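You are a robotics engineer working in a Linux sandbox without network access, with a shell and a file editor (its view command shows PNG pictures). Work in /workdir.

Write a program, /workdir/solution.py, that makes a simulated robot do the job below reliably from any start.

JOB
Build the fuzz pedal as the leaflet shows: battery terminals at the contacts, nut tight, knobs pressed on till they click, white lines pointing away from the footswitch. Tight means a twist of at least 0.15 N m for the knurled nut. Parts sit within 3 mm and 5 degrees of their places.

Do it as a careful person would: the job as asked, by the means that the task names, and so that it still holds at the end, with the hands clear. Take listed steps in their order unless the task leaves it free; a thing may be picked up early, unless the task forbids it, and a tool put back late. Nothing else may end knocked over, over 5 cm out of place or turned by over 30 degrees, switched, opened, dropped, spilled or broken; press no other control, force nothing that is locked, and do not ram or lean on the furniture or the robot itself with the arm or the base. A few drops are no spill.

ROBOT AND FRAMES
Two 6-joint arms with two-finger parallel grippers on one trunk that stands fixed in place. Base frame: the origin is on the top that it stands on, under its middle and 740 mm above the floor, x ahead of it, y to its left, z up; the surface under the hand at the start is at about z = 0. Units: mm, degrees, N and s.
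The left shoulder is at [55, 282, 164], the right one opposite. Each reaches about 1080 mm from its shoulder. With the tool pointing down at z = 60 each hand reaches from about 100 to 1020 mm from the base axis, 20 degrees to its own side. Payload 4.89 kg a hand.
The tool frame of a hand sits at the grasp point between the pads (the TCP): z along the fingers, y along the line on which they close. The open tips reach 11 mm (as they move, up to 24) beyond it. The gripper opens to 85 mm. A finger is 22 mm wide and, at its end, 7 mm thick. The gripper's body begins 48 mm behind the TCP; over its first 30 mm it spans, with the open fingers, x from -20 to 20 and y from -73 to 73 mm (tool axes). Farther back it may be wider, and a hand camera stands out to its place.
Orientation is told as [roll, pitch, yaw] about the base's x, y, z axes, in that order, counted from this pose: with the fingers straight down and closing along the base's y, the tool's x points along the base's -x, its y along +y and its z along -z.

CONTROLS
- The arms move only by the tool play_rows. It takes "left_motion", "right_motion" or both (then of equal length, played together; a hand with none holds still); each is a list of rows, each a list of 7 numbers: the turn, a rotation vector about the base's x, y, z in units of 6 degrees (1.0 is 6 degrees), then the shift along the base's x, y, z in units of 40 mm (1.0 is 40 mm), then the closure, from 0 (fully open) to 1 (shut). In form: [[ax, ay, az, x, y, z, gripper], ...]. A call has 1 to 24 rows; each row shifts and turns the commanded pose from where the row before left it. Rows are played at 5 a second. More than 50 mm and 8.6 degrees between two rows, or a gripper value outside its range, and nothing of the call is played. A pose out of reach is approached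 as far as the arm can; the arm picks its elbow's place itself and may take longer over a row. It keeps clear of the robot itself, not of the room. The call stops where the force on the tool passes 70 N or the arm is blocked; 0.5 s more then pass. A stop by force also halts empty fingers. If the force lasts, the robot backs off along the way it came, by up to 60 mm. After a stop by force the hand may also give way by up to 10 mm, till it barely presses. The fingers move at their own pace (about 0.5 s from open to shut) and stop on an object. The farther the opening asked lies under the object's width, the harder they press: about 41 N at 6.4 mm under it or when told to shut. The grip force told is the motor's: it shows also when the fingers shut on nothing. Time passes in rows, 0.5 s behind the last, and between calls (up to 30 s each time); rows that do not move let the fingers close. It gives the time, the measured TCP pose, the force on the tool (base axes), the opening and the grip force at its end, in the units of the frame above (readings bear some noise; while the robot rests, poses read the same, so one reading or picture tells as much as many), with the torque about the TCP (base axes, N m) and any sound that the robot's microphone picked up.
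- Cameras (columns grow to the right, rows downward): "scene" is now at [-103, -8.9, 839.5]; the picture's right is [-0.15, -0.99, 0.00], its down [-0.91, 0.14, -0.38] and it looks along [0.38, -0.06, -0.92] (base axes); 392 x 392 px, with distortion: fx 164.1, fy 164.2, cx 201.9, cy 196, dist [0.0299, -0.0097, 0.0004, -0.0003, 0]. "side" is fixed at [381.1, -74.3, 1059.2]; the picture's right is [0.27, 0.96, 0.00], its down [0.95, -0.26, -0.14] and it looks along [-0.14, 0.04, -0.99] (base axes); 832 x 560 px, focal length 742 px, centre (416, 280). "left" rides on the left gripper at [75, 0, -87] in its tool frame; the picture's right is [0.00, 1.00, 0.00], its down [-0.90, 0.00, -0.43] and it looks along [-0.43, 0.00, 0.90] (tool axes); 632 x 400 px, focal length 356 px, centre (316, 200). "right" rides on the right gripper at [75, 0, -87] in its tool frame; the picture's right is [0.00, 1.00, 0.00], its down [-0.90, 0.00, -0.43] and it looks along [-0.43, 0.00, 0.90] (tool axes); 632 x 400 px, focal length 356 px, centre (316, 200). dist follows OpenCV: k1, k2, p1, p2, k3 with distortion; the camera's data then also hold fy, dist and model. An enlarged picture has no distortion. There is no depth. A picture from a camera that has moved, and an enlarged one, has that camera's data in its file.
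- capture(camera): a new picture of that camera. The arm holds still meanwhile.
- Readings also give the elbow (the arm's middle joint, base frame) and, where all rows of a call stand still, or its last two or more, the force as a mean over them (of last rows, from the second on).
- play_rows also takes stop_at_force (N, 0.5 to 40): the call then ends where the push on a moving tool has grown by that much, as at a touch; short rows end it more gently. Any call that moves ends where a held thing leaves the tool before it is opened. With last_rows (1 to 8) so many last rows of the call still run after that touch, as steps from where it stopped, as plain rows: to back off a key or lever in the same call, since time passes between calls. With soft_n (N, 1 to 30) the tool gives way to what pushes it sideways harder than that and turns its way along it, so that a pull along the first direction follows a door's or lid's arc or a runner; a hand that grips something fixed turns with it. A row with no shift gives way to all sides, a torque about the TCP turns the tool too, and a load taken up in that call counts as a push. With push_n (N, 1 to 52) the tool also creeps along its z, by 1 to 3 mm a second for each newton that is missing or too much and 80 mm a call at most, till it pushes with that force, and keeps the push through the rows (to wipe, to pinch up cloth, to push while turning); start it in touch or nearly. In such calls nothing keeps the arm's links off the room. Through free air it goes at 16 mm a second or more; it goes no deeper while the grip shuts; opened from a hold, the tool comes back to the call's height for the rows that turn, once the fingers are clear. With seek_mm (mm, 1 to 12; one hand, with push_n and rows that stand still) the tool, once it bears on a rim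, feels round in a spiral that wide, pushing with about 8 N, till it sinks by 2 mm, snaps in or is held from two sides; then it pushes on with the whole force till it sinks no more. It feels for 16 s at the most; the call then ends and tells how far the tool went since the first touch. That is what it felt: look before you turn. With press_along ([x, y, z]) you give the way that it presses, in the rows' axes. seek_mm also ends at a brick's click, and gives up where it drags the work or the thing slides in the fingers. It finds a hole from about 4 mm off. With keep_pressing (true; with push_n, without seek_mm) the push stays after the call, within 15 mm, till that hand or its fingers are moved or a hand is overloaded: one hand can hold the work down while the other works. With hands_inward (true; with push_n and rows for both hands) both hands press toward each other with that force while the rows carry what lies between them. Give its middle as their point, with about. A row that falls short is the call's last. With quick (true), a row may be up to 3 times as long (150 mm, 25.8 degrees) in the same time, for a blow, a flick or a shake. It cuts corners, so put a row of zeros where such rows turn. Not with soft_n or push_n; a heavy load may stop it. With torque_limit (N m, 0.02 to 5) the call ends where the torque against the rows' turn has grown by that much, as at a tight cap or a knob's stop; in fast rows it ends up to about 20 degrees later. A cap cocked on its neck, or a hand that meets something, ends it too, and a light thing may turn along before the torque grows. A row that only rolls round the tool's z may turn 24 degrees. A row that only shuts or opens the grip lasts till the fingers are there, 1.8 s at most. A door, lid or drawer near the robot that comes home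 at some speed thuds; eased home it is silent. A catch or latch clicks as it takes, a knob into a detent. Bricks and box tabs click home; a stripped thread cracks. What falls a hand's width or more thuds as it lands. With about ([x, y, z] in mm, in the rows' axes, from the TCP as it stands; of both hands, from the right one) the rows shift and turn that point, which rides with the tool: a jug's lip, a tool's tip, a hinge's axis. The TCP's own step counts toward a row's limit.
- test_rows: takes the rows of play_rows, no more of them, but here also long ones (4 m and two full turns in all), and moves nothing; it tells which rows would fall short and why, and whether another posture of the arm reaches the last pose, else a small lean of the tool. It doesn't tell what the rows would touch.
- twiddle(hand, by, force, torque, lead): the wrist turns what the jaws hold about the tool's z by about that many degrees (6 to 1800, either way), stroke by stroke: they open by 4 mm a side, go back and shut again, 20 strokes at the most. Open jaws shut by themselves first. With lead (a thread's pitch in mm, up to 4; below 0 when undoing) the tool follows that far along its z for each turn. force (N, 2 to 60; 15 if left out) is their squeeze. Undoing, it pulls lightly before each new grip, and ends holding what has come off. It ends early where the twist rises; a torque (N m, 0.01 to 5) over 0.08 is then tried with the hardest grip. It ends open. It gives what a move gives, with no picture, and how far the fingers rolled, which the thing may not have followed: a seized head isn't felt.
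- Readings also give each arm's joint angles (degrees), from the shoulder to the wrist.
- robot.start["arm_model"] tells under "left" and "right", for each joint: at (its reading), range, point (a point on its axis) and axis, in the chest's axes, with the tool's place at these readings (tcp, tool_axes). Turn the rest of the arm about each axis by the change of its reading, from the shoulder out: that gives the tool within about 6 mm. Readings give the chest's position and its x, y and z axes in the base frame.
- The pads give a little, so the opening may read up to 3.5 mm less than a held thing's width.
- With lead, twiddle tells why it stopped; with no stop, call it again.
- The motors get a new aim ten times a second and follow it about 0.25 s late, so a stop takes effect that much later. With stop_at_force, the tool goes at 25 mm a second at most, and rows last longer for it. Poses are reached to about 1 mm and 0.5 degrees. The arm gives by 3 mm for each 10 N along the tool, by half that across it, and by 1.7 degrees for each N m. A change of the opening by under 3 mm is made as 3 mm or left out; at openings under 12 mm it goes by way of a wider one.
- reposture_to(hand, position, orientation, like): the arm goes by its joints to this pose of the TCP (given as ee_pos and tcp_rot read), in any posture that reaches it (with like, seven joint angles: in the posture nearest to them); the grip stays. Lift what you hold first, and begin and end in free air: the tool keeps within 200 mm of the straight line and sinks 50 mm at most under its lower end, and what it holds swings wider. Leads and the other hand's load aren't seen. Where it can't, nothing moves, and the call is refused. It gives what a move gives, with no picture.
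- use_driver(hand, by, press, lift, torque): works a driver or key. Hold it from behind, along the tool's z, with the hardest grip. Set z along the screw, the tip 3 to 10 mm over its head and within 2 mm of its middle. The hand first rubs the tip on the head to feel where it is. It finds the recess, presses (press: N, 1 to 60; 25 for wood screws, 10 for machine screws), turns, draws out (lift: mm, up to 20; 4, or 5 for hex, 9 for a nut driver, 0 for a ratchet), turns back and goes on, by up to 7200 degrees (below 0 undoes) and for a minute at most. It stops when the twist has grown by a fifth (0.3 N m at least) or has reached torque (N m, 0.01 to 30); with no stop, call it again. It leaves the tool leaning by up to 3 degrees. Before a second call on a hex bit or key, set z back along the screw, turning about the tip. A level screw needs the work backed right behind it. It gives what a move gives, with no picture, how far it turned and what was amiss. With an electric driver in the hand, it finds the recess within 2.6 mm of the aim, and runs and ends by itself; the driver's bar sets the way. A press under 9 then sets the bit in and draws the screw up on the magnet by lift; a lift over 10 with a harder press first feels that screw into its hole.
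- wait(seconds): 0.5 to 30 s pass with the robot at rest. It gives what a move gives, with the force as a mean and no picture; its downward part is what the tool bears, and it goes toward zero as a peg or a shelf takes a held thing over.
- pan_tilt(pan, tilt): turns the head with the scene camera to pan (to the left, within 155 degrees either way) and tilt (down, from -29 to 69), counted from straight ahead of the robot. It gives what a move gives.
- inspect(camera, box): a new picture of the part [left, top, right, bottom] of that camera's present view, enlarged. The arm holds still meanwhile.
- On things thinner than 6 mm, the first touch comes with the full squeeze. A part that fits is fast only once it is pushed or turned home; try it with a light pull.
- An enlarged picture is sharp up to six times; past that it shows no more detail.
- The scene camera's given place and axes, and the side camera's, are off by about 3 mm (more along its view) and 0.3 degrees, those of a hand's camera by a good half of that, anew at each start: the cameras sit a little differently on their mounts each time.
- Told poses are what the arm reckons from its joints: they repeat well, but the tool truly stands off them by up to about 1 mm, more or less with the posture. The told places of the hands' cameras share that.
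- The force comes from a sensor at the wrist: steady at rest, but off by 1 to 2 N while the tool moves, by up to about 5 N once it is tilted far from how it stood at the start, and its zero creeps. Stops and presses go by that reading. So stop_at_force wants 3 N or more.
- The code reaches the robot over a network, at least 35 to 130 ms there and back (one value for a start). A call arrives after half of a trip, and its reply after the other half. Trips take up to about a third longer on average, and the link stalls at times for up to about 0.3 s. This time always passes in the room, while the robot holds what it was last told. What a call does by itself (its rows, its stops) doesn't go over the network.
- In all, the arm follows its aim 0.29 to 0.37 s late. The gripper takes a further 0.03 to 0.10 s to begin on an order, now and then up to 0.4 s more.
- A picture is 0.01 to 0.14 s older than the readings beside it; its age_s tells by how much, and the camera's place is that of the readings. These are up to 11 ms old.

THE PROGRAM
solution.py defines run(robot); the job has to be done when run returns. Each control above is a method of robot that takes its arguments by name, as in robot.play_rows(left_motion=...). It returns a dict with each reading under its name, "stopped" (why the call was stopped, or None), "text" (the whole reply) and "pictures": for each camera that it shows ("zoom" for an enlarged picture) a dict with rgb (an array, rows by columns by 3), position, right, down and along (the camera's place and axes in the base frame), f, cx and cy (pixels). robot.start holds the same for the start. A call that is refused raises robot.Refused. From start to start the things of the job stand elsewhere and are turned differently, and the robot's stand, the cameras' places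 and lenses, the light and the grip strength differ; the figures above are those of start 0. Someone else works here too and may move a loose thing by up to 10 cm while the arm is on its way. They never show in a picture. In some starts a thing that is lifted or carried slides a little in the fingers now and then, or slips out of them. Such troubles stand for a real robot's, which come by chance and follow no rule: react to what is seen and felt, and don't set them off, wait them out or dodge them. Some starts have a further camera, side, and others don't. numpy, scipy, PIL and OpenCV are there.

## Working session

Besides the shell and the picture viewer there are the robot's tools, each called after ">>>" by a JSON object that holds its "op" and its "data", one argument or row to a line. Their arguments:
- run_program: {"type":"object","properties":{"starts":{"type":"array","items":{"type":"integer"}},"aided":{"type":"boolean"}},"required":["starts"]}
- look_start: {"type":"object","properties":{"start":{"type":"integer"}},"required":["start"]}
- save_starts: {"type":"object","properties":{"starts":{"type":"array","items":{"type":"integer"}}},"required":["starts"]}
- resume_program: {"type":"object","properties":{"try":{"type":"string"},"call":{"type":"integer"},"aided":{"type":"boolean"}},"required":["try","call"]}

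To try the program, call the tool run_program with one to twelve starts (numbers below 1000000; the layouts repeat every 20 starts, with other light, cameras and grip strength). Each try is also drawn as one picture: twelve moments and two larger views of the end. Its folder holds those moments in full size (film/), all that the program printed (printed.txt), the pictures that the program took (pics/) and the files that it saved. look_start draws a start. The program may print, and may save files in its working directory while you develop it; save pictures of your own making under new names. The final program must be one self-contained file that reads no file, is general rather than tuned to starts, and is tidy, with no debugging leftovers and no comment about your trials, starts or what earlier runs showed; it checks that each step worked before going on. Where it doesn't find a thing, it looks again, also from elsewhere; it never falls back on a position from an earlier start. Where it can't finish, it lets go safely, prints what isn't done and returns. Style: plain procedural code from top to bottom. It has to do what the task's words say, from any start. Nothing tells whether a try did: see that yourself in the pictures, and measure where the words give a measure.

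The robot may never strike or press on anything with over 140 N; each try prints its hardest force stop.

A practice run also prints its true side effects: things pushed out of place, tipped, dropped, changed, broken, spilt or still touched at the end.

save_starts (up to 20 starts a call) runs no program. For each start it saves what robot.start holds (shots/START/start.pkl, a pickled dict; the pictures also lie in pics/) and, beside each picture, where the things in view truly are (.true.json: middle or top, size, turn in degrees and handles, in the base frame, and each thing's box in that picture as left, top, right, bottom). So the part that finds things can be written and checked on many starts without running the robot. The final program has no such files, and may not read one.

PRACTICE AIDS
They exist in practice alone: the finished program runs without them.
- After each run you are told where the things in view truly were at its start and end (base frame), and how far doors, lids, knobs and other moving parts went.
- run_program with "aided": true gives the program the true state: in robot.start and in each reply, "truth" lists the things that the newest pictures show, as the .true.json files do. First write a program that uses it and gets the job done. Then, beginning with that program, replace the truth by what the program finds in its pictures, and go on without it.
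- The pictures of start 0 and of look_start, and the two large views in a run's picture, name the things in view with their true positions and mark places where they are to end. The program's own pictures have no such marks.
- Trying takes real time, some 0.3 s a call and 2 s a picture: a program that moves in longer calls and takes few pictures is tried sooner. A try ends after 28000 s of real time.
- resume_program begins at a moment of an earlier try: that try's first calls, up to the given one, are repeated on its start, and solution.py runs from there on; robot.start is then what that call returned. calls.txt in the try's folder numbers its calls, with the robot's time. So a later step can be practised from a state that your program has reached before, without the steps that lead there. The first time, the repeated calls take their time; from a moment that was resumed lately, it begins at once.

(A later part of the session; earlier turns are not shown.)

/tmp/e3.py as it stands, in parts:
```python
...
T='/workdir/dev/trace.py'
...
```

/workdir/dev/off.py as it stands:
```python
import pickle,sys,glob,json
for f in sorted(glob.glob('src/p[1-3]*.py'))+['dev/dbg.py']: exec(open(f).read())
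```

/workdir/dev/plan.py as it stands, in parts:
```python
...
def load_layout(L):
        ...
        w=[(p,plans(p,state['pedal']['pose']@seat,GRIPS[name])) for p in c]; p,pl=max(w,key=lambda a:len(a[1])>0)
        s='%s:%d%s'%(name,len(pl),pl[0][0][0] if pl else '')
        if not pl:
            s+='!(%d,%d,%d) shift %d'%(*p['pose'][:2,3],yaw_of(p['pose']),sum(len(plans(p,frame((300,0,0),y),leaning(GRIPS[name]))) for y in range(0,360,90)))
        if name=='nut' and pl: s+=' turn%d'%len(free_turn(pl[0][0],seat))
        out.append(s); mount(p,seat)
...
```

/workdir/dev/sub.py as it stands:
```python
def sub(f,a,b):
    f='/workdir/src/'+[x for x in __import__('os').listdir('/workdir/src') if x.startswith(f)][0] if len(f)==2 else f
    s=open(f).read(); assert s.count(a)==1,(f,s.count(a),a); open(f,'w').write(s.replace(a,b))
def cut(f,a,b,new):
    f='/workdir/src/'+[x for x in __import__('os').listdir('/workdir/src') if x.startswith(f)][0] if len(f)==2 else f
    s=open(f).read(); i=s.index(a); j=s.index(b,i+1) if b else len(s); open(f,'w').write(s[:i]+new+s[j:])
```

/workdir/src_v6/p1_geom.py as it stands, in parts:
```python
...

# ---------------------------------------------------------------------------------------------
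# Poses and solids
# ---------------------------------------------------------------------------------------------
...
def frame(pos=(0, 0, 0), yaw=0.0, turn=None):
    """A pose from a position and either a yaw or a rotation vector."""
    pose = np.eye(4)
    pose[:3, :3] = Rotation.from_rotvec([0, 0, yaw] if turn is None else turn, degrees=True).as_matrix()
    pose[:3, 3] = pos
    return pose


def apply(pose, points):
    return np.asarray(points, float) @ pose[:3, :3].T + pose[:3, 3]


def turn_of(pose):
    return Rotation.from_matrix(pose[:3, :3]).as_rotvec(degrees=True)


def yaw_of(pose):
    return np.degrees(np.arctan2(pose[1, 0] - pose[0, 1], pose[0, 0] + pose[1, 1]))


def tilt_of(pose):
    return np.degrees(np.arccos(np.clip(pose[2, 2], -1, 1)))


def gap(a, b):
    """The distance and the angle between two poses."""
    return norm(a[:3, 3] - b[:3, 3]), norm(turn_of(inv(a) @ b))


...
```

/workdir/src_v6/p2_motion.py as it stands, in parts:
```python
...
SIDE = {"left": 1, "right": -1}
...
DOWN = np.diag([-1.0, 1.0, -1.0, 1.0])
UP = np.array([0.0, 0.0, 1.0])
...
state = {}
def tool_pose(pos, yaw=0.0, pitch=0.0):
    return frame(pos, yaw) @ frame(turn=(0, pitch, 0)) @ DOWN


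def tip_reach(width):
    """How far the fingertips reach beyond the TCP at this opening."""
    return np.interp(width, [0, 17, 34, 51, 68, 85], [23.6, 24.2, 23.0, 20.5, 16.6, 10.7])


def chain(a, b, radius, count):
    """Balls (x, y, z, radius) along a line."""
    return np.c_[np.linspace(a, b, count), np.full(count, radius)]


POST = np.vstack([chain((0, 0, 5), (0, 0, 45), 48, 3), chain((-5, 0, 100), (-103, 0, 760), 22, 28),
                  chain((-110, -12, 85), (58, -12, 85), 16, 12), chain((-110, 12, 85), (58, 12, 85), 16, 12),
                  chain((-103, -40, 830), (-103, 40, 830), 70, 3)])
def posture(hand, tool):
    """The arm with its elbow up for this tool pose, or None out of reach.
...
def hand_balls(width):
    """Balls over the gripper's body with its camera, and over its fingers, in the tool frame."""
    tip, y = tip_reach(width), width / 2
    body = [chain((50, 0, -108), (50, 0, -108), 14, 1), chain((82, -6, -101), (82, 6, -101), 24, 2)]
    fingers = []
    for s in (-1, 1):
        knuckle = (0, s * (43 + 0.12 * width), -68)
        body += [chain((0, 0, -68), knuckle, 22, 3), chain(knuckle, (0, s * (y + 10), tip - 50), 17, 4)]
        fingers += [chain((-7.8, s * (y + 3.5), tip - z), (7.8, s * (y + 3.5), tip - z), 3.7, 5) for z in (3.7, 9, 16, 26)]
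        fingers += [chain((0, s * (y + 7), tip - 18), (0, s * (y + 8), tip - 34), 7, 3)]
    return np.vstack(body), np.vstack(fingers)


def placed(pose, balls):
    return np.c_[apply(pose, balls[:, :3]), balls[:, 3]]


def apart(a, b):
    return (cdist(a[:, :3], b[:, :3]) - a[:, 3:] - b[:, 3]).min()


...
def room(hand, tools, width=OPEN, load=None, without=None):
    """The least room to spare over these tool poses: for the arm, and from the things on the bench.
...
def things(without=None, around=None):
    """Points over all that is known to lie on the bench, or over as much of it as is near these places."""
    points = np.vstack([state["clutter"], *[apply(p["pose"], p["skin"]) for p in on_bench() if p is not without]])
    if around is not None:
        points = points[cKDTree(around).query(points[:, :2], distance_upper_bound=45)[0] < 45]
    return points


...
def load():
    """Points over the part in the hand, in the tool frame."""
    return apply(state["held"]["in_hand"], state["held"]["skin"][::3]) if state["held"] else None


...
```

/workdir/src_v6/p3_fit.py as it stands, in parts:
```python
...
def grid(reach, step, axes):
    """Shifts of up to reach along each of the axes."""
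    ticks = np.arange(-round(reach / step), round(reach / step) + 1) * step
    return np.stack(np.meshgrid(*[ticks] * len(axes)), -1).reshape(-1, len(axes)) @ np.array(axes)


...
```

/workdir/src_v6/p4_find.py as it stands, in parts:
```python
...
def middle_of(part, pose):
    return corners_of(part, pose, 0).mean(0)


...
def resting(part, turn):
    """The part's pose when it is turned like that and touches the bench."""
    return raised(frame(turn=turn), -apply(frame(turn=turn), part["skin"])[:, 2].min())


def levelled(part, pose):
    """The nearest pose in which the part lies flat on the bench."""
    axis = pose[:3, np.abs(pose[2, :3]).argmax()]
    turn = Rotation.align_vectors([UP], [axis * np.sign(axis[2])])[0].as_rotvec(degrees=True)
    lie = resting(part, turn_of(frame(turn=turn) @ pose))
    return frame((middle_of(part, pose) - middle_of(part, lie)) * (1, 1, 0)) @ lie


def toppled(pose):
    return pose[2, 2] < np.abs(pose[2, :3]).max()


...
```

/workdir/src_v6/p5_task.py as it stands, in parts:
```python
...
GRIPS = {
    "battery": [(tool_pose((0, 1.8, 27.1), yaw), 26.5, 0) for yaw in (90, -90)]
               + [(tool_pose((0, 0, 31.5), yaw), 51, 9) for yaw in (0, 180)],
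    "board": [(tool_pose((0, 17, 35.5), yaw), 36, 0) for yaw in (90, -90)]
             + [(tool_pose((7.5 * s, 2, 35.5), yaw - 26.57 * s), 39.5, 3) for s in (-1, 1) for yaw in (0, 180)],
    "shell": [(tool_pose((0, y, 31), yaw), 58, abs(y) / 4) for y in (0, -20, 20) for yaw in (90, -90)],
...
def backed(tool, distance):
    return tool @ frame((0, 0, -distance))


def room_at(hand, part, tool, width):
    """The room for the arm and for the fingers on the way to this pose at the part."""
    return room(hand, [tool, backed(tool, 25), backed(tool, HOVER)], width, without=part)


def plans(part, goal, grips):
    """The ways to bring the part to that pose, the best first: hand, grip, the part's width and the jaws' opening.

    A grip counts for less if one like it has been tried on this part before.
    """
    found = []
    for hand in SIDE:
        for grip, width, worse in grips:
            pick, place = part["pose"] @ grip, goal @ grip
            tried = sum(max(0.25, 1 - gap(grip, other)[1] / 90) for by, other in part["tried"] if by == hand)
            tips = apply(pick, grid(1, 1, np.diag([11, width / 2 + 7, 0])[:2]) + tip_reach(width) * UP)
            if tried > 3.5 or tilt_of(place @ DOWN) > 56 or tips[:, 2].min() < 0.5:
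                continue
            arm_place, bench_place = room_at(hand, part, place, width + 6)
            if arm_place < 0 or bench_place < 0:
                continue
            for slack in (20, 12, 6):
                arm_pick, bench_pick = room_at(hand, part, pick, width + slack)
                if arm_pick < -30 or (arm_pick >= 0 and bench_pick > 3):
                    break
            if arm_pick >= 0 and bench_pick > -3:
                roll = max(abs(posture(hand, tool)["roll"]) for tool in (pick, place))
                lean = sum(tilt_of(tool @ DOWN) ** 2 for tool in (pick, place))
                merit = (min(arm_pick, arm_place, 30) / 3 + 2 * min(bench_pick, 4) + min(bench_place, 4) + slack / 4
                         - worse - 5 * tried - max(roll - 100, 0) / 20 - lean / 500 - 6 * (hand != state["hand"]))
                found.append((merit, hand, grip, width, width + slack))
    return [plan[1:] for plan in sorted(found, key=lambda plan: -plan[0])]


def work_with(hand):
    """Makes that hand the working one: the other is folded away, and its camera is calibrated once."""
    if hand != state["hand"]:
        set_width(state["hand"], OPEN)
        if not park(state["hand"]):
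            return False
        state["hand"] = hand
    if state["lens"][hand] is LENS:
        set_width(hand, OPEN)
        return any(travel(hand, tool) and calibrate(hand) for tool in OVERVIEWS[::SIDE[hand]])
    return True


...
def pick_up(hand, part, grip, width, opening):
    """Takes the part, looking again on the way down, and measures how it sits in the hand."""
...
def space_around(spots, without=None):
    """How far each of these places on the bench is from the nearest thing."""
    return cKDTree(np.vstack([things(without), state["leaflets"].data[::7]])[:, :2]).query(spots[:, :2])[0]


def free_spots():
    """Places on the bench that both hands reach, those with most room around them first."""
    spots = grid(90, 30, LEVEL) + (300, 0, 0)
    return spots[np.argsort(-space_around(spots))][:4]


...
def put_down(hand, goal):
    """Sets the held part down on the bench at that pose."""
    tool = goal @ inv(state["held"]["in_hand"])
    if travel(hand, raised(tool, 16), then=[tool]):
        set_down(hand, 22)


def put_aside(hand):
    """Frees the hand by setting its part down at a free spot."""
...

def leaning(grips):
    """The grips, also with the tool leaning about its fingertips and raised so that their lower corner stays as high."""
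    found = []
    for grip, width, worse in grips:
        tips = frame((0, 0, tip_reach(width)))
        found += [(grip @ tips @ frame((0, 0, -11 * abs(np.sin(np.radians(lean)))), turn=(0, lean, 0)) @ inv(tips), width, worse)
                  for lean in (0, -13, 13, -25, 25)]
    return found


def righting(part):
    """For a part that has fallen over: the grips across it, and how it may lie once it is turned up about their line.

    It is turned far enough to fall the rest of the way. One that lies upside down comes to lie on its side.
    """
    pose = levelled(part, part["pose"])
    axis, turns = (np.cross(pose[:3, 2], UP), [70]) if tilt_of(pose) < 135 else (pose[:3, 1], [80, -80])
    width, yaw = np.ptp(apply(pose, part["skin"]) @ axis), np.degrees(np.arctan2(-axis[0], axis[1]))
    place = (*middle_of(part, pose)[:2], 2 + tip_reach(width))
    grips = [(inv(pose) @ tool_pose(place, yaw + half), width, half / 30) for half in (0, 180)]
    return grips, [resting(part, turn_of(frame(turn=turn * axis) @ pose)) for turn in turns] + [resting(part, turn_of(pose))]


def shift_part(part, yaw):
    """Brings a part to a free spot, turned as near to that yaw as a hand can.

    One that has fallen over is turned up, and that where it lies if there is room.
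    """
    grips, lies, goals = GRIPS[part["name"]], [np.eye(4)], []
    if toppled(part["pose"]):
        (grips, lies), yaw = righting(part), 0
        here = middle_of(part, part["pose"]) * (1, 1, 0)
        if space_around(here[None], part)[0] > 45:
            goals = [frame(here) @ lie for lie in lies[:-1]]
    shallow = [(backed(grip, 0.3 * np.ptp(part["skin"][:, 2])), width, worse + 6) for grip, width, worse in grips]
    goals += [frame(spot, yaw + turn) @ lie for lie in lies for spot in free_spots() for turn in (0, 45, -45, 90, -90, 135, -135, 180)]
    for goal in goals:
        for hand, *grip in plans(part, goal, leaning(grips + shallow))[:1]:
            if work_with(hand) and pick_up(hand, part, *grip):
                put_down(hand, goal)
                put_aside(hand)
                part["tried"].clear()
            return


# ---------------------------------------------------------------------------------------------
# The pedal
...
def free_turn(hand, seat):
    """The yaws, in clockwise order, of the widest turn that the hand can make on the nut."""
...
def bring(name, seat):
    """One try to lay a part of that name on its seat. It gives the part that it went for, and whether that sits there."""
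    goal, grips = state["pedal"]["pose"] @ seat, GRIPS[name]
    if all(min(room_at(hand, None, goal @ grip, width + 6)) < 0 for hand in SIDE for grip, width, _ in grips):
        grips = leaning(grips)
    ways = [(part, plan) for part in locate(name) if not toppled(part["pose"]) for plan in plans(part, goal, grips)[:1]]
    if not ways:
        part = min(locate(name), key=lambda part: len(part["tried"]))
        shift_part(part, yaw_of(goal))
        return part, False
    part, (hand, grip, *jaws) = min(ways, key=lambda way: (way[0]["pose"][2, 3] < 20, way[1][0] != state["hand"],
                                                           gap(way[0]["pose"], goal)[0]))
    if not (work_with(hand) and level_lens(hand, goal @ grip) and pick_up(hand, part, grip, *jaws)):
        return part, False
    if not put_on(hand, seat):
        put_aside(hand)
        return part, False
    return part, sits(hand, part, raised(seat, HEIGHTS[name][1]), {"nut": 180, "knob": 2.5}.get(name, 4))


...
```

```bash
cd /workdir && awk '$1>=305 && $1<=385' runs/041_start78/trace.txt | grep -v "^[0-9]* *\(lie\|whole\)" | cut -c1-170 | head -70; cat dev/trace.py
```

```text
308   exam knob share 0.95 score 0.89 (414.0 -36.1 -0.0|98.2 t0.0) n98  moved 3.1 2.5  v075 err [ 0.  -0.1  0.2] 0.2 tt0
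310   . l 4 stop=6 (413.8 -36.2 60.8|22.9 t0.1) F [0.7, -0.3, 0.0] Tz 0.0 w 36.4 0.0  
311   . l 11 stop=6 (414.1 -35.9 30.5|23.3 t0.2) F [0.2, -0.4, -0.3] Tz 0.01 w 36.4 0.2  
312   exam knob share 0.91 score 0.89 (413.9 -35.8 -0.0|98.0 t0.0) n98  moved 0.3 0.2  v076 err [-0.1  0.2  0.2] -0.0 tt0
314   exam knob share 0.99 score 0.86 (414.1 -36.2 -0.0|97.5 t0.0) n71  moved 0.4 0.4  v077 err [ 0.1 -0.2  0.2] -0.5 tt0
315  > put_on left (-15.0 38.0 41.3|0.0 t0.0) t=430
318   exam chassis share 0.66 score 0.85 (334.1 54.3 0.1|71.5 t0.0) n495  moved 0.7 0.1  v078 err [-1.  -0.7  0.1] 0.5 tt0
319   exam knob share 0.99 score 0.87 (358.3 53.1 104.5|72.2 t0.3) n72 held moved 0.0 0.6  v079 err [-0.7  0.2 -0.3] 0.2 tt0
322   exam knob share 0.97 score 0.84 (293.0 52.1 65.2|72.2 t0.3) n72 held moved 0.1 0.6  v080 err [0.  0.1 0.5] 0.2 tt0
323   exam chassis share 0.75 score 0.81 (334.4 54.6 0.1|71.4 t0.0) n274  moved 0.5 0.1  v081 err [-0.6 -0.4  0.1] 0.4 tt0
325   . l 15 stop=4 (294.4 52.7 73.5|-3.1 t0.0) F [0.9, 0.2, 0.5] Tz 0.01 w 16.9 22.0 STOP row 14 (left hand): the force on the tool changed by as much as was asked; the 
328  > sits left knob (-15.0 38.0 42.1|0.0 t0.0) 2.5 t=443
331   exam chassis share 0.61 score 0.86 (334.5 54.3 0.1|71.1 t0.0) n578  moved 0.3 0.3  v082 err [-0.5 -0.6  0.1] 0.1 tt0
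332   exam knob share 0.99 score 0.89 (293.7 52.5 44.7|72.0 t0.1) n98  moved 2.5 0.8  v083 err [-0.3 -0.5  1.9] -0.0 tt0
332  < sits = False
332  > level_lens left (293.6 52.5 71.5|-138.9 t0.0) t=445
332  > pick_up left knob (0.0 0.0 30.2|150.0 t0.0) 17 37 t=445
336   exam knob share 0.90 score 0.87 (293.8 53.0 44.7|72.1 t0.1) n98  moved 0.6 0.1  v084 err [-0.2  0.   1.9] 0.1 tt0
338   . l 4 stop=6 (293.5 53.5 105.0|-137.8 t0.1) F [1.5, -0.2, -0.1] Tz 0.01 w 37.1 0.1  
339   . l 11 stop=6 (293.9 53.2 75.5|-137.8 t0.1) F [0.6, -0.1, -0.1] Tz 0.01 w 37.1 0.0  
340   exam knob share 0.93 score 0.91 (294.3 53.3 44.7|71.9 t0.1) n97  moved 0.5 0.2  v085 err [0.3 0.3 1.9] -0.1 tt0
342   exam knob share 0.99 score 0.80 (294.1 53.5 44.7|72.8 t0.1) n72  moved 0.3 0.9  v086 err [0.1 0.5 1.9] 0.8 tt0
343  > put_on left (-15.0 38.0 41.3|0.0 t0.0) t=461
346   exam chassis share 0.69 score 0.82 (333.1 55.0 0.1|71.3 t0.1) n543  moved 1.6 0.2  v087 err [-1.9  0.1  0.1] 0.3 tt0
347   exam knob share 0.98 score 0.75 (315.2 38.9 103.6|71.3 t0.2) n72 held moved 0.3 0.1  v088 err [-0.8  1.   1.8] 1.3 tt0
350   exam knob share 0.99 score 0.77 (291.9 52.8 64.2|71.4 t0.3) n72 held moved 0.1 0.2  v089 err [-0.1 -0.2  1.5] 1.4 tt0
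351   exam chassis share 0.75 score 0.83 (333.4 54.3 0.1|71.3 t0.1) n466  moved 0.8 0.0  v090 err [-1.6 -0.7  0.1] 0.3 tt0
353   . l 15 stop=4 (292.6 52.4 75.6|-139.4 t0.2) F [0.4, -0.3, 0.9] Tz 0.01 w 16.9 21.8 STOP row 12 (left hand): the force on the tool changed by as much as was asked; t
354   . l 10 push=8 pres=[0, 0, -1] soft=1 (292.9 52.2 75.4|-139.3 t0.1) F [0.3, 0.8, 8.4] Tz 0.02 w 16.9 21.6  
358  > sits left knob (-15.0 38.0 42.1|0.0 t0.0) 2.5 t=477
361   exam chassis share 0.70 score 0.80 (332.9 54.1 0.1|71.6 t0.1) n570  moved 0.5 0.3  v091 err [-2.1 -0.8  0.1] 0.6 tt0
362   exam knob share 0.98 score 0.93 (292.1 52.0 43.3|70.5 t0.1) n95  moved 1.1 1.1  v092 err [-0.9 -1.   0.5] 0.5 tt0
362  > press_on left knob (-15.0 38.0 41.3|0.0 t0.0) t=479
366   . l 5 stop=4 (291.9 51.6 85.3|-139.3 t0.2) F [0.2, -0.4, -0.3] Tz 0.01 w 0.0 18.1  
367   . l 10 push=24 pres=[0, 0, -1] (292.5 51.4 81.3|-139.3 t0.1) F [-1.9, 4.7, 24.0] Tz 0.03 w 0.0 12.2  heard: snap
370  > sits left knob (-15.0 38.0 41.3|0.0 t0.0) 5 t=491
373   exam chassis share 0.83 score 0.83 (333.3 54.0 0.1|71.4 t0.1) n571  moved 0.4 0.2  v093 err [-1.7 -1.   0.1] 0.4 tt0
374   exam knob share 0.98 score 0.93 (292.5 52.0 41.7|70.6 t0.1) n95  moved 0.3 0.8  v094 err [-1.5 -1.  -0.1] 0.6 tt0
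374 > install knob (15.0 38.0 41.3|0.0 t0.0) t=492
374  > level_lens left (302.1 80.4 71.5|-78.6 t0.1) t=492
374  > pick_up left knob (0.0 0.0 30.2|-150.0 t0.0) 17 37 t=492
378   exam knob share 0.99 score 0.87 (267.5 -145.3 -0.0|17.3 t0.0) n98  moved 7.0 0.5  v095 err [-1.5 -0.3  0.2] 0.3 tt0
378  < pick_up = False
378  > level_lens left (302.1 80.4 71.5|56.4 t0.1) t=497
378  > pick_up left knob (0.0 0.0 30.2|-15.0 t0.0) 17 37 t=497
382   exam knob share 0.95 score 0.90 (268.3 -145.5 -0.0|16.6 t0.0) n98  moved 0.8 0.7  v096 err [-0.7 -0.5  0.2] -0.4 tt0
384   . l 3 stop=6 (268.2 -145.2 59.4|1.8 t0.1) F [0.4, -0.4, -0.2] Tz 0.01 w 37.1 0.0  
385   . l 10 stop=6 (268.4 -145.4 30.1|1.8 t0.1) F [0.5, -0.1, 0.8] Tz 0.02 w 37.1 0.0  


# ---- dev tracing
import pickle, time, sys, traceback
np.set_printoptions(precision=2,suppress=True,linewidth=170)
NAMES={'pedal chassis':'chassis','block battery':'battery','circuit board':'board','pedal shell':'shell','knurled nut':'nut','pointer knob':'knob'}
TR=dict(f=open('trace.txt','w'),n=0,calls=0,depth=0,truth=None,fit=None)
def ps(p): return 'None' if p is None else "(%.1f %.1f %.1f|%.1f t%.1f)"%(*p[:3,3],yaw_of(p),tilt_of(p))
def log(*a):
    TR['f'].write('%d %s%s\n'%(TR['calls'],' '*TR['depth'],' '.join(map(str,a)))); TR['f'].flush()
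def overlay(view,solids,pose,tag,extra=None):
    TR['n']+=1
    im=np.clip((np.clip(view['tone']**2-4,0,255)/255)**.7*255,0,255).astype(np.uint8)
    if pose is not None:
        for u,v in pixels(view,outline(view,solids,pose)[0]): cv2.circle(im,(int(round(u*16)),int(round(v*16))),12,(0,255,255),-1,cv2.LINE_AA,4)
    cv2.putText(im,'%03d %s'%(TR['n'],tag),(4,16),0,.55,(255,255,0),1)
    cv2.imwrite('v%03d.jpg'%TR['n'],im[:,:,::-1])
    np.savez_compressed('v%03d.npz'%TR['n'],tone=np.clip(view['tone']*15.8,0,255).round().astype(np.uint8),meta=np.frombuffer(pickle.dumps((dict(view,tone=None),extra)),np.uint8))
    return 'v%03d'%TR['n']
_call=call
def call(control,**a):
    r=_call(control,**a); TR['calls']+=1
    if r.get('truth'):
        TR['truth']=r['truth']; d={q['name']:q for q in r['truth']}; n,c=d.get('knurled nut'),d.get('pedal shell')
        if n and c and 40<n['centre'][2]<50:
            rel=wrap(n['yaw']-d.get('pedal chassis',c)['yaw']); TR.setdefault('placed',rel); TR['nut']='nut past placed %.0f'%wrap(TR['placed']-rel)
    if control=='play_rows':
        h='left' if 'left_motion' in a else 'right'; opts={k:v for k,v in a.items() if 'motion' not in k}
        t=' | '.join(l for l in r['text'].split('\n') if l.startswith('heard') or 'leant' in l)
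        if opts or r['stopped'] or t or r[h+'_contact_force'][2]>8 or len(a[h+'_motion'])==1 and not any(a[h+'_motion'][0][:6]):
            log('.',h[0],len(a[h+'_motion']),*['%s=%s'%(k[:4],v) for k,v in opts.items()],ps(measured(h)@DOWN),'F',r[h+'_contact_force'],'Tz',r[h+'_ft_torque'][2],'w',r[h+'_width'],r[h+'_gripper_force'],('STOP '+str(r['stopped'])[11:150]) if r['stopped'] else '',t)
    return r
_look=look
def look(hand,around=None):
    v=_look(hand,around); TR['view']=v
    if around is None: log('whole',overlay(v,None,None,'whole'))
    return v
_fit=fit
def fit(*a,**k):
    r=_fit(*a,**k); TR.setdefault('fits',[]).append(r); return r
_search=search
def search(*a,**k):
    r=_search(*a,**k); TR.setdefault('scores',[]).append(r[0][0]); return r
def vs_truth(name,pose):
    T=[q for q in TR['truth'] or [] if NAMES.get(q['name'])==name]
    if not T or pose is None: return ''
    mid=apply(pose,(0,1.25*(name=='battery'),{'chassis':29,'battery':8.75,'board':14.6,'shell':16.5,'nut':4.5,'knob':8.25}[name]))
    q=min(T,key=lambda q:norm(q['centre']-mid)); return 'err %s %.1f tt%s'%((mid-q['centre']).round(1),wrap(yaw_of(pose)-q['yaw']),q['tilt'])
_best=best_fit
def best_fit(views,part,poses,leeway,step,blockers):
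    r=_best(views,part,poses,leeway,step,blockers)
    if len(views)==1: log('lie',part['name'],'%.2f'%r[0],ps(r[1]),overlay(views[0],solids_of(part,r[1]),r[1],'lie %s %.2f'%(part['name'],r[0]),('lie',part,None,None,on_bench())),vs_truth(part['name'],r[1]))
    return r
_likeliest=likeliest_lie
def likeliest_lie(views,part,place):
    t=time.process_time(); r=_likeliest(views,part,place)
    vs=[overlay(v,solids_of(part,r[1]),r[1],'study %s %.2f'%(part['name'],r[0]),('study',part,place,[q for q in TR['truth'] or [] if NAMES.get(q['name'])==part['name']],on_bench())) for v in views]
    log('study',part['name'],place.round(),'%.2f'%r[0],ps(r[1]),vs[0],vs[-1],'cpu %.0f'%(time.process_time()-t),vs_truth(part['name'],r[1])); return r
_hunt=hunt
def hunt(hand,part,tools):
    pickle.dump({k:v for k,v in state.items() if k not in('robot',)},open('state_%d.pkl'%TR['calls'],'wb')); _hunt(hand,part,tools)
    if part['pose'] is None: log('#### missing',part['name'],[(q['centre'],q['yaw'],q['tilt']) for q in TR['truth'] or [] if NAMES.get(q['name'])==part['name']])
_examine=examine
def examine(hand,part,poses,leeway,shifts=STILL):
    TR['fits']=[]; TR['scores']=[]; r=_examine(hand,part,poses,leeway,shifts); (p,sh),TR['score']=max(zip(TR['fits'],TR['scores'][1:]),key=lambda a:a[0][1]+a[1]); p=p if r is None else r
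    log('exam',part['name'],'share %.2f score %.2f'%(sh,TR['score']),ps(p),'n%d'%len(outline(TR['view'],part['solids'],p,neighbours(part,p))[0]),'held' if part is state['held'] else '','moved %.1f %.1f'%gap(p,poses[0]),'FAIL' if r is None else '',overlay(TR['view'],solids_of(part,p),p,'%s %.2f %.2f'%(part['name'],sh,TR['score']),('exam',part,poses,leeway,shifts,on_bench())),vs_truth(part['name'],p)); return r
def brief(x):
    if isinstance(x,dict): return x.get('name','{}')
    if isinstance(x,np.ndarray): return ps(x if x[2,2]>0 else x@DOWN) if x.shape==(4,4) else str(x)
    if isinstance(x,list): return str(np.round(x,2)) if x and isinstance(x[0],float) else '[%d]'%len(x)
    return str(x)[:30]
def traced(name,quiet=False):
    f=globals()[name]
    def g(*a,**k):
        if not quiet: log('>',name,*map(brief,a),'t=%.0f'%state.get('reading',{}).get('clock',0)); TR['depth']+=1
        r=f(*a,**k)
        if not quiet: TR['depth']-=1
        if r is False or (not quiet and r is not None and r is not True): log('<',name,*(map(brief,a) if quiet else ()),'=',brief(r))
        return r
    globals()[name]=g
for n in 'level_lens twist_hard install survey hunt pick_up put_on put_aside shift_part put_down sits tighten press_on'.split(): traced(n)
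for n in 'travel park calibrate check_hold work_with in_reach over_nut run_down see_pedal'.split(): traced(n,True)
_run=run
def run(robot):
    t0=time.time()
    try: _run(robot); log('END'); print(TR.get('nut'))
    except Exception: traceback.print_exc(file=TR['f']); TR['f'].flush(); raise
    print('calls',TR['calls'],'clock %.0f cpu %.0f real %.0f'%(state['reading']['clock'],time.process_time(),time.time()-t0))
```

```bash
cd /workdir && cat dev/data.py | head -40; cat > /tmp/c1.py <<'E'
exec(open('dev/plan.py').read().split("if __name__")[0])
parts=load_layout(17)
b=[p for p in parts if p['name']=='battery'][0]; b['pose']=frame((84,5,0),-36)
def detail(hand,tool,width):
    arm=posture(hand,tool)
    if arm is None: return None
    own=placed(tool,np.vstack(hand_balls(width)))
    return np.round([arm['slack'],apart(own,arm['near'])-25,apart(arm['far'],arm['near'])-30,apart(own,POST)-12,apart(arm['far'],POST)-12,apart(arm['middle'],POST)-12,apart(arm['near'],POST)-12])
for hand in SIDE:
  for grip,width,worse in GRIPS['battery']:
    for lean in (0,-25,25,-35,35,-45,45):
        tips = frame((0, 0, tip_reach(width)))
        g=grip @ tips @ frame((0, 0, -11 * abs(np.sin(np.radians(lean)))), turn=(0, lean, 0)) @ inv(tips)
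        t=b['pose']@g
        if t[0,2]<=0.01: print(hand,width,round(yaw_of(grip@DOWN)),lean,np.round(room_at(hand,b,t,width+6)),detail(hand,t,width+6))
E
python3 /tmp/c1.py
```

```text
exec(open('dev/off.py').read())
import os,time
from PIL import Image
for f in sorted(glob.glob('src/p[4-9]*.py')): exec(open(f).read())
NOM=np.eye(4); NOM[:3,:3]=Rotation.from_matrix(np.c_[[0,1,0],[-0.902,0,-0.431],[-0.431,0,0.902]]).as_matrix(); NOM[:3,3]=75,0,-87
NAMES={'pedal chassis':'chassis','block battery':'battery','circuit board':'board','pedal shell':'shell','knurled nut':'nut','pointer knob':'knob'}
def retone(v):
    v['rgb']=v['rgb'].astype(np.float32); v['size']=np.array([632,400]); v['own']=[(finger_solids(85.2),v['tool'])]; v['tone']=cv2.GaussianBlur(np.sqrt(v['rgb']+4),(0,0),1.0); return v
def views_of(L):
    if L>=10: return [retone(pickle.load(open(f'runs/014_start{L+20}/sv{i}.pkl','rb'))) for i in range(4)]
    out=[]
    for f in sorted(glob.glob(f'runs/007_start{L+20}/pics/*_left.png'))[1:]:
        p=json.load(open(f[:-4]+'.json')); cam=np.eye(4); cam[:3,:3]=Rotation.from_matrix(np.c_[p['right'],p['down'],p['along']]).as_matrix(); cam[:3,3]=p['position']
        out.append(retone(dict(tool=cam@inv(NOM),camera=cam,width=85.2,f=p['f'],rgb=np.array(Image.open(f).convert('RGB')),centre=np.array([p['cx'],p['cy']])-.5)))
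    return out
def truth_of(L):
    out=[]
    for f in glob.glob(f'shots/{L}/pics/*.true.json'):
        for q in json.load(open(f))['things']:
            if isinstance(q,dict) and 'centre' in q and not any(o['name']==q['name'] and norm(np.subtract(o['centre'],q['centre']))<2 for o in out): out.append(q)
    return out
left 26.5 90 0 [-35.  40.] [177. 248. 129. -35.  -9. 163. 226.]
left 26.5 90 25 [-1. 42.] [239. 185.  56.  -1.  16. 199. 223.]
left 26.5 90 35 [ 5. 50.] [209. 161.  30.   5.  29. 182. 206.]
left 26.5 90 45 [ 6. 50.] [125. 141.   9.   6.  42. 171. 192.]
left 26.5 -90 0 [-35.  40.] [280. 233. 129. -35.  -9. 163. 226.]
left 26.5 -90 -25 [-1. 42.] [245. 185.  56.  -1.  16. 199. 223.]
left 26.5 -90 -35 [ 5. 50.] [209. 161.  30.   5.  29. 182. 206.]
left 26.5 -90 -45 [ 6. 50.] [125. 141.   9.   6.  42. 171. 192.]
left 51 0 0 [-31.  50.] [280. 210. 131. -31.  -6. 162. 230.]
left 51 0 25 [-4. 44.] [274. 239. 191.  -4.  19. 154. 177.]
left 51 0 35 [ 1. 36.] [270. 247. 210.   1.  30. 128. 154.]
left 51 0 45 [ 3. 29.] [266. 250. 226.   3.  42. 106. 134.]
left 51 180 0 [-31.  50.] [ 72. 262. 131. -31.  -6. 162. 230.]
left 51 180 -25 [-4. 40.] [ 35. 282. 191.  -4.  19. 154. 177.]
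left 51 180 -35 [ 1. 26.] [ 21. 286. 210.   1.  30. 128. 154.]
left 51 180 -45 [ 1. 16.] [  6. 283. 226.   3.  42. 106. 134.]
right 26.5 90 0 [-35.  40.] [280. 214. 138. -35.  -9. 157. 217.]
right 26.5 90 25 [-1. 42.] [279. 255. 208.  -1.  16. 136. 158.]
right 26.5 90 35 [ 5. 50.] [278. 262. 226.   5.  29. 106. 130.]
right 26.5 90 45 [ 6. 50.] [277. 265. 239.   6.  42.  79. 105.]
right 26.5 -90 0 [-35.  40.] [  1. 287. 138. -35.  -9. 157. 217.]
right 26.5 -90 -25 [-17.  42.] [-15. 310. 208.  -1.  16. 136. 158.]
right 26.5 -90 -35 [-24.  50.] [-22. 311. 226.   5.  29. 106. 130.]
right 26.5 -90 -45 [-30.  50.] [-28. 312. 239.   6.  42.  79. 105.]
right 51 0 0 [-31.  50.] [246. 251. 138. -31.  -6. 157. 223.]
right 51 0 25 [-4. 44.] [243. 200.  96.  -4.  19. 193. 218.]
right 51 0 35 [ 1. 36.] [210. 183.  85.   1.  30. 181. 208.]
right 51 0 45 [ 3. 29.] [172. 170.  78.   3.  42. 171. 199.]
right 51 180 0 [-31.  50.] [280. 251. 138. -31.  -6. 157. 223.]
right 51 180 -25 [-4. 40.] [243. 200.  96.  -4.  19. 193. 218.]
right 51 180 -35 [ 1. 26.] [210. 183.  85.   1.  30. 181. 208.]
right 51 180 -45 [ 3. 16.] [172. 170.  78.   3.  42. 171. 199.]
```

```bash
cd /workdir && awk '$1>=439 && $1<=600' runs/041_start88/trace.txt | grep -v "^[0-9]* *\(lie\|whole\)" | cut -c1-150 | head -48; cat > /tmp/c2.py <<'E'
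exec(open('dev/plan.py').read().split("if __name__")[0])
state.update(pickle.load(open('runs/041_start88/state_338.pkl','rb')))
for p in state['parts']: print(p['name'],None if p['pose'] is None else p['pose'][:3,3].round(),p['seat'] is not None)
tool=frame((207,-126.2,41.3),turn=(0,25,0))@frame(yaw=180)@DOWN
print(tool[:3,2])
for tool in (tool,frame((207,-126.2,41.3),turn=(0,-25,0))@frame(yaw=180)@DOWN):
  for balls in hand_balls(22.8):
    b=placed(tool,balls); T=things(); d=cdist(b[:,:3],T)-b[:,3:]; i,j=np.unravel_index(d.argmin(),d.shape); print(tool[:3,2].round(2),d.min().round(1),balls[i].round(),T[j].round())
E
python3 /tmp/c2.py
```

```text
439    exam knob share 0.98 score 0.87 (194.3 -126.2 16.7|-60.4 t180.0) n78  moved 0.2 0.0  v106 err [-1.7 -0.2  0.5] 178.6 tt180
441    . l 4 stop=6 (216.8 -126.3 60.7|-179.9 t24.6) F [2.0, -0.4, -0.2] Tz -0.02 w 22.8 0.0  
442    . l 10 stop=6 (206.9 -127.1 40.2|-179.9 t24.6) F [2.6, -0.9, 0.3] Tz -0.01 w 22.8 0.1 STOP row 10 (left hand): the force on the tool changed by
444   < pick_up = False
444  > shift_part knob 55.99667974399612 t=565
444   > pick_up left knob (-10.2 0.0 -16.9|-180.0 t25.0) 16.73703100248663 22.73703100248663 t=565
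448    exam knob share 0.97 score 0.87 (194.3 -126.3 16.7|129.8 t180.0) n78  moved 0.2 0.0  v107 err [-1.7 -0.3  0.5] 8.8 tt180
450    . l 3 stop=6 (217.5 -125.3 60.6|-179.9 t25.1) F [1.7, 0.0, -0.6] Tz 0.01 w 22.8 0.1  
451    . l 10 stop=6 (207.4 -126.6 40.4|-179.9 t25.1) F [2.4, -1.2, -1.1] Tz -0.01 w 22.8 0.1 STOP row 10 (left hand): the force on the tool changed b
453   < pick_up = False
453  > shift_part knob 55.99667974399612 t=575
461   > pick_up right knob (-10.2 0.0 -16.9|-180.0 t25.0) 16.737031002486688 22.737031002486688 t=589
466    exam knob share 0.97 score 0.86 (195.3 -126.2 16.7|179.5 t180.0) n78  moved 1.0 0.0  v108 err [-0.7 -0.2  0.5] 58.5 tt180
468    . r 4 stop=6 (217.7 -125.9 61.0|179.8 t24.9) F [1.0, 0.3, 0.6] Tz 0.05 w 22.8 0.0  
469    . r 10 stop=6 (208.6 -125.6 41.3|179.8 t24.9) F [1.3, 0.7, 0.4] Tz 0.06 w 22.8 0.1 STOP row 9 (right hand): the force on the tool changed by as
471   < pick_up = False
471  > shift_part knob 55.99667974399612 t=604
471   > pick_up right knob (-10.2 -0.0 -16.9|180.0 t25.0) 16.73703100248666 22.73703100248666 t=604
475    exam knob share 0.97 score 0.86 (195.2 -126.3 16.7|-165.5 t180.0) n78  moved 0.2 0.0  v109 err [-0.8 -0.3  0.5] 73.5 tt180
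477    . r 3 stop=6 (218.1 -126.3 60.7|-180.0 t25.1) F [0.5, 0.2, 0.5] Tz 0.04 w 22.8 0.0  
478    . r 10 stop=6 (209.1 -126.3 40.7|179.8 t25.0) F [1.9, 0.1, 1.1] Tz 0.01 w 22.8 0.1 STOP row 10 (right hand): the force on the tool changed by a
480   < pick_up = False
480  > shift_part knob 55.99667974399612 t=614
480   > pick_up right knob (-10.2 0.0 -16.9|-180.0 t25.0) 16.737031002486646 22.737031002486646 t=614
484    exam knob share 0.97 score 0.86 (195.2 -126.3 16.7|-160.1 t180.0) n78  moved 0.0 0.0  v110 err [-0.8 -0.3  0.5] 78.9 tt180
486    . r 3 stop=6 (217.9 -126.4 61.0|-179.9 t25.1) F [0.7, 0.6, 0.2] Tz 0.07 w 22.8 0.1  
487    . r 11 stop=6 (209.3 -126.2 40.5|179.9 t25.0) F [1.2, 0.6, 0.8] Tz 0.06 w 22.8 0.1 STOP row 10 (right hand): the force on the tool changed by a
489   < pick_up = False
489  > shift_part knob 55.99667974399612 t=625
489   > pick_up right knob (-10.2 0.0 -16.9|180.0 t25.0) 16.737031002486646 22.737031002486646 t=625
493    exam knob share 0.97 score 0.86 (195.3 -126.1 16.7|-155.8 t180.0) n78  moved 0.2 0.0  v111 err [-0.7 -0.1  0.5] 83.2 tt180
495    . r 3 stop=6 (217.7 -126.0 60.5|-179.6 t25.1) F [1.3, 0.5, 0.2] Tz 0.06 w 22.8 0.2  
496    . r 10 stop=6 (209.0 -126.3 41.2|-179.7 t25.0) F [1.2, -0.1, 0.4] Tz 0.02 w 22.8 0.1 STOP row 9 (right hand): the force on the tool changed by 
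498   < pick_up = False
498  > shift_part knob 55.99667974399612 t=636
502   > pick_up left knob (5.4 0.0 -11.3|0.0 t13.0) 16.73703100248666 36.73703100248666 t=647
506    exam knob share 0.99 score 0.89 (195.6 -126.3 16.7|162.5 t180.0) n78  moved 0.3 0.0  v112 err [-0.4 -0.3  0.5] 41.5 tt180
508    . l 3 stop=6 (183.8 -126.1 57.2|-0.2 t13.0) F [0.1, 0.6, 1.8] Tz -0.02 w 36.7 0.0  
509    . l 10 stop=6 (190.8 -126.1 28.3|-0.2 t13.0) F [-0.2, 0.9, 1.9] Tz -0.04 w 36.7 0.0  
510    exam knob share 0.99 score 0.89 (196.2 -126.5 16.7|140.0 t180.0) n78  moved 0.7 0.0  v113 err [ 0.2 -0.5  0.5] 19.0 tt180
512    exam knob share 0.98 score 0.81 (196.0 -126.2 16.7|141.0 t180.0) n50  moved 0.4 0.0  v114 err [ 0.  -0.2  0.5] 20.0 tt179
513   > put_down left (330.0 90.0 16.7|0.0 t0.0) t=660
516    . l 12 stop=4 (325.1 90.5 28.4|0.3 t13.0) F [0.4, 0.7, 1.7] Tz -0.02 w 16.8 32.6 STOP row 11 (left hand): the force on the tool changed by as m
518   > put_aside left t=668
518  > shift_part knob 55.99667974399612 t=668
518   > pick_up left knob (10.2 0.0 -11.9|-0.0 t25.0) 16.737031002486674 36.737031002486674 t=668
522    exam knob share 1.00 score 0.89 (329.7 90.2 16.7|26.0 t180.0) n78  moved 0.6 0.0  v115 err [-0.3 -0.8  0.4] -95.0 tt180
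524    . l 4 stop=6 (307.2 91.0 56.1|0.2 t25.2) F [-0.8, 1.3, 2.8] Tz -0.1 w 36.7 0.1  
shell None True
board None True
chassis [258. -90.   0.] False
battery None True
nut None True
knob None True
knob None False
knob [ 111. -106.   -0.] False
[-0.42  0.   -0.91]
[-0.42  0.   -0.91] 7.3 [  0. -21. -26.  17.] [218. -83.  54.]
[-0.42  0.   -0.91] 7.2 [  0. -19.  -2.   7.] [215. -96.  39.]
[ 0.42  0.   -0.91] 15.1 [  0. -21. -26.  17.] [205. -89.  39.]
[ 0.42  0.   -0.91] 5.0 [  8. -15.  20.   4.] [ 229. -105.   25.]
```

```bash
cd /workdir && cat dev/sub.py && cat > /tmp/e1.py <<'E'
exec(open('dev/sub.py').read())
sub('p2','''        body += [chain((0, 0, -68), knuckle, 22, 3), chain(knuckle, (0, s * (y + 10), tip - 50), 17, 4)]
''','''        body += [chain((0, 0, -68), knuckle, 22, 3), chain(knuckle, (0, s * (y + 10), tip - 50), 17, 4)]
        body += [chain((x, s * (y + 24), tip - 50), np.add(knuckle, (x, 8 * s, 0)), 8, 4) for x in (-7, 7)]
''')
cut('p5','def plans(part, goal, grips):','def work_with(hand):','''def plans(part, goals, grips):
    """The ways to bring the part to one of these poses, the best first: goal, hand, grip, the part's width and the jaws' opening.

    The earlier goals are preferred. A grip counts for less if one like it has been tried on this part before.
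    """
    found = []
    for hand, (grip, width, worse) in product(SIDE, grips):
        pick = part["pose"] @ grip
        tried = sum(max(0.25, 1 - gap(grip, other)[1] / 90) for by, other in part["tried"] if by == hand)
        tips = apply(pick, grid(1, 1, np.diag([11, width / 2 + 7, 0])[:2]) + tip_reach(width) * UP)
        if tried > 3.5 or tips[:, 2].min() < 0.5:
            continue
        for slack in (20, 12, 6):
            arm_pick, bench_pick = room_at(hand, part, pick, width + slack)
            if arm_pick < -30 or (arm_pick >= 0 and bench_pick > 3):
                break
        for rank, goal in enumerate(goals if arm_pick >= 0 and bench_pick > -3 else []):
            place = goal @ grip
            arm_place, bench_place = room_at(hand, part, place, width + 6) if tilt_of(place @ DOWN) < 56 else (-1, -1)
            if arm_place >= 0 and bench_place >= 0:
                roll = max(abs(posture(hand, tool)["roll"]) for tool in (pick, place))
                lean = sum(tilt_of(tool @ DOWN) ** 2 for tool in (pick, place))
                merit = (min(arm_pick, arm_place, 30) / 3 + 2 * min(bench_pick, 4) + min(bench_place, 4) + slack / 4 - worse
                         - rank / 4 - 5 * tried - max(roll - 100, 0) / 20 - lean / 500 - 6 * (hand != state["hand"]))
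                found.append((merit, goal, hand, grip, width, width + slack))
                break
    return [plan[1:] for plan in sorted(found, key=lambda plan: -plan[0])]


''')
sub('p5','for lean in (0, -13, 13, -25, 25)]','for lean in (0, -13, 13, -25, 25, -38, 38)]')
cut('p5','def righting(part):','# ---------------------------------------------------------------------------------------------\n# The pedal','''def righting(part):
    """For a part that has fallen over: the grips across it, and how it may lie once it is turned up about their line.

    It is turned far enough to fall the rest of the way. One that lies upside down comes to lie on its side.
    """
    pose = levelled(part, part["pose"])
    axis, turns = (np.cross(pose[:3, 2], UP), [70]) if tilt_of(pose) < 135 else (pose[:3, 1], [80, -80])
    width, yaw = np.ptp(apply(pose, part["skin"]) @ axis), np.degrees(np.arctan2(-axis[0], axis[1]))
    place = (*middle_of(part, pose)[:2], 2 + tip_reach(width))
    grips = [(inv(pose) @ tool_pose(place, yaw + half), width, half / 30) for half in (0, 180)]
    return grips, [resting(part, turn_of(frame(turn=turn * axis) @ pose)) for turn in turns]


def shift_part(part, yaw):
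    """Brings a part to a free spot, turned as near to that yaw as a hand can.

    One that has fallen over is turned up on the way if that can be done, and stays where it lies if there is room.
    """
    grips, spots, choices = GRIPS[part["name"]], list(free_spots()), [[frame(yaw=yaw)]]
    if toppled(part["pose"]):
        grips, lies = righting(part)
        choices = [lies, [resting(part, turn_of(levelled(part, part["pose"])))]]
        here = middle_of(part, part["pose"]) * (1, 1, 0)
        spots = [here] * int(space_around(here[None], part)[0] > 45) + spots
    shallow = [(backed(grip, 0.3 * np.ptp(part["skin"][:, 2])), width, worse + 6) for grip, width, worse in grips]
    for lies in choices:
        goals = [frame(spot, turn) @ lie for turn in (0, 45, -45, 90, -90, 135, -135, 180) for spot in spots for lie in lies]
        for goal, hand, *grip in plans(part, goals, leaning(grips + shallow))[:1]:
            if work_with(hand) and pick_up(hand, part, *grip):
                put_down(hand, goal)
                put_aside(hand)
                part["tried"].clear()
            return


''')
sub('p5','''for plan in plans(part, goal, grips)[:1]]''','''for plan in plans(part, [goal], grips)[:1]]''')
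sub('p5','''    ways = [(part, plan) for''','''    ways = [(part, plan[1:]) for''')
E
python3 /tmp/e1.py; grep -n "plans(" src/*.py dev/*.py | cut -c1-150
```

```text
def sub(f,a,b):
    f='/workdir/src/'+[x for x in __import__('os').listdir('/workdir/src') if x.startswith(f)][0] if len(f)==2 else f
    s=open(f).read(); assert s.count(a)==1,(f,s.count(a),a); open(f,'w').write(s.replace(a,b))
def cut(f,a,b,new):
    f='/workdir/src/'+[x for x in __import__('os').listdir('/workdir/src') if x.startswith(f)][0] if len(f)==2 else f
    s=open(f).read(); i=s.index(a); j=s.index(b,i+1) if b else len(s); open(f,'w').write(s[:i]+new+s[j:])
src/p5_task.py:30:def plans(part, goals, grips):
src/p5_task.py:228:        for goal, hand, *grip in plans(part, goals, leaning(grips + shallow))[:1]:
src/p5_task.py:462:    ways = [(part, plan[1:]) for part in locate(name) if not toppled(part["pose"]) for plan in plans(part, [goal], grips)[:1]]
dev/plan.py:18:        w=[(p,plans(p,state['pedal']['pose']@seat,GRIPS[name])) for p in c]; p,pl=max(w,key=lambda a:len(a[1])>0)
dev/plan.py:21:            s+='!(%d,%d,%d) shift %d'%(*p['pose'][:2,3],yaw_of(p['pose']),sum(len(plans(p,frame((300,0,0),y),leaning(GRIPS[name]))) for
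dev/x5.py:16:            pl=plans(part,goal,leaning(grips))[:1]
dev/x6.py:16:            pl=plans(part,goal,leaning(grips))[:1]
```

```bash
cd /workdir && cat > /tmp/e2.py <<'E'
exec(open('dev/sub.py').read())
cut('p5','def leaning(grips):','def righting(part):','''def leaning(grips):
    """The grips, also with the tool leaning about its fingertips, so shifted that their lower corner holds the part as low."""
    found = []
    for (grip, width, worse), lean in product(grips, (0, -13, 13, -25, 25, -38, 38)):
        tips, sine = frame((0, 0, tip_reach(width))), np.sin(np.radians(lean))
        found.append((grip @ tips @ frame((10 * sine, 0, -11 * abs(sine)), turn=(0, lean, 0)) @ inv(tips), width, worse))
    return found


''')
sub('/workdir/dev/plan.py',"plans(p,state['pedal']['pose']@seat,GRIPS[name])","plans(p,[state['pedal']['pose']@seat],GRIPS[name])")
sub('/workdir/dev/plan.py',"plans(p,frame((300,0,0),y),leaning(GRIPS[name]))","plans(p,[frame((300,0,0),y)],leaning(GRIPS[name]))")
sub('/workdir/dev/plan.py',"pl[0][0][0] if pl","pl[0][1][0] if pl")
sub('/workdir/dev/plan.py',"free_turn(pl[0][0],seat)","free_turn(pl[0][1],seat)")
E
python3 /tmp/e2.py; nproc; (for L in $(seq 0 19); do echo $L; done) | xargs -P 6 -n 1 python3 dev/plan.py | sort -n
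```

```text
2
0 ped(277,-37,-10) battery:8l board:9l shell:6l nut:26l turn29 knob:17l knob:20l knob:41l
1 ped(217,-62,-146) battery:6l board:9l shell:9l nut:32l turn29 knob:18l knob:40l knob:21l
2 ped(449,113,-160) battery:8l board:9l shell:12l nut:32l turn29 knob:16l knob:20l knob:40l
3 ped(415,-68,-79) battery:7l board:10l shell:6l nut:15r turn29 knob:41l knob:40l knob:19l
4 ped(187,-138,135) battery:4l board:5l shell:6l nut:16l turn29 knob:21l knob:20l knob:20l
5 ped(181,0,84) battery:4r board:8l shell:12l nut:31l turn29 knob:20l knob:18l knob:40l
6 ped(362,-55,-116) battery:8l board:11l shell:6l nut:30l turn29 knob:42l knob:41l knob:34l
7 ped(393,-126,-78) battery:7l board:9l shell:9l nut:30l turn29 knob:14l knob:40l knob:40l
8 ped(257,-87,57) battery:7l board:7l shell:0!(6,-125,-119) shift 53 nut:31l turn29 knob:21l knob:20l knob:20l
9 ped(149,-253,-88) battery:4l board:4l shell:6l nut:3l turn24 knob:20l knob:20l knob:21l
10 ped(232,-97,-31) battery:6l board:10l shell:6l nut:15l turn29 knob:22l knob:40l knob:41l
11 ped(197,38,15) battery:3r board:9l shell:12l nut:21l turn29 knob:42l knob:41l knob:40l
12 ped(441,14,58) battery:4r board:9l shell:9l nut:28l turn29 knob:21l knob:40l knob:none
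13 ped(228,43,64) battery:5r board:10r shell:6l nut:29l turn29 knob:20l knob:20l knob:21l
14 ped(348,-74,178) battery:7l board:9l shell:5r nut:32l turn29 knob:3l knob:43l knob:32l
15 ped(157,-196,2) battery:0!(225,276,-169) shift 99 board:6l shell:6l nut:14l turn29 knob:20l knob:21l knob:22l
16 ped(132,-28,-25) battery:2r board:9l shell:0!(337,-276,-157) shift 188 nut:16l turn29 knob:40l knob:20l knob:41l
17 ped(142,-110,-4) battery:1l board:5l shell:3l nut:16l turn29 knob:20l knob:20l knob:21l
18 ped(333,55,72) battery:7l board:10l shell:8l nut:30l turn29 knob:40l knob:44l knob:40l
19 ped(176,137,72) battery:7l board:11l shell:2l nut:29l turn29 knob:21l knob:41l knob:40l
```

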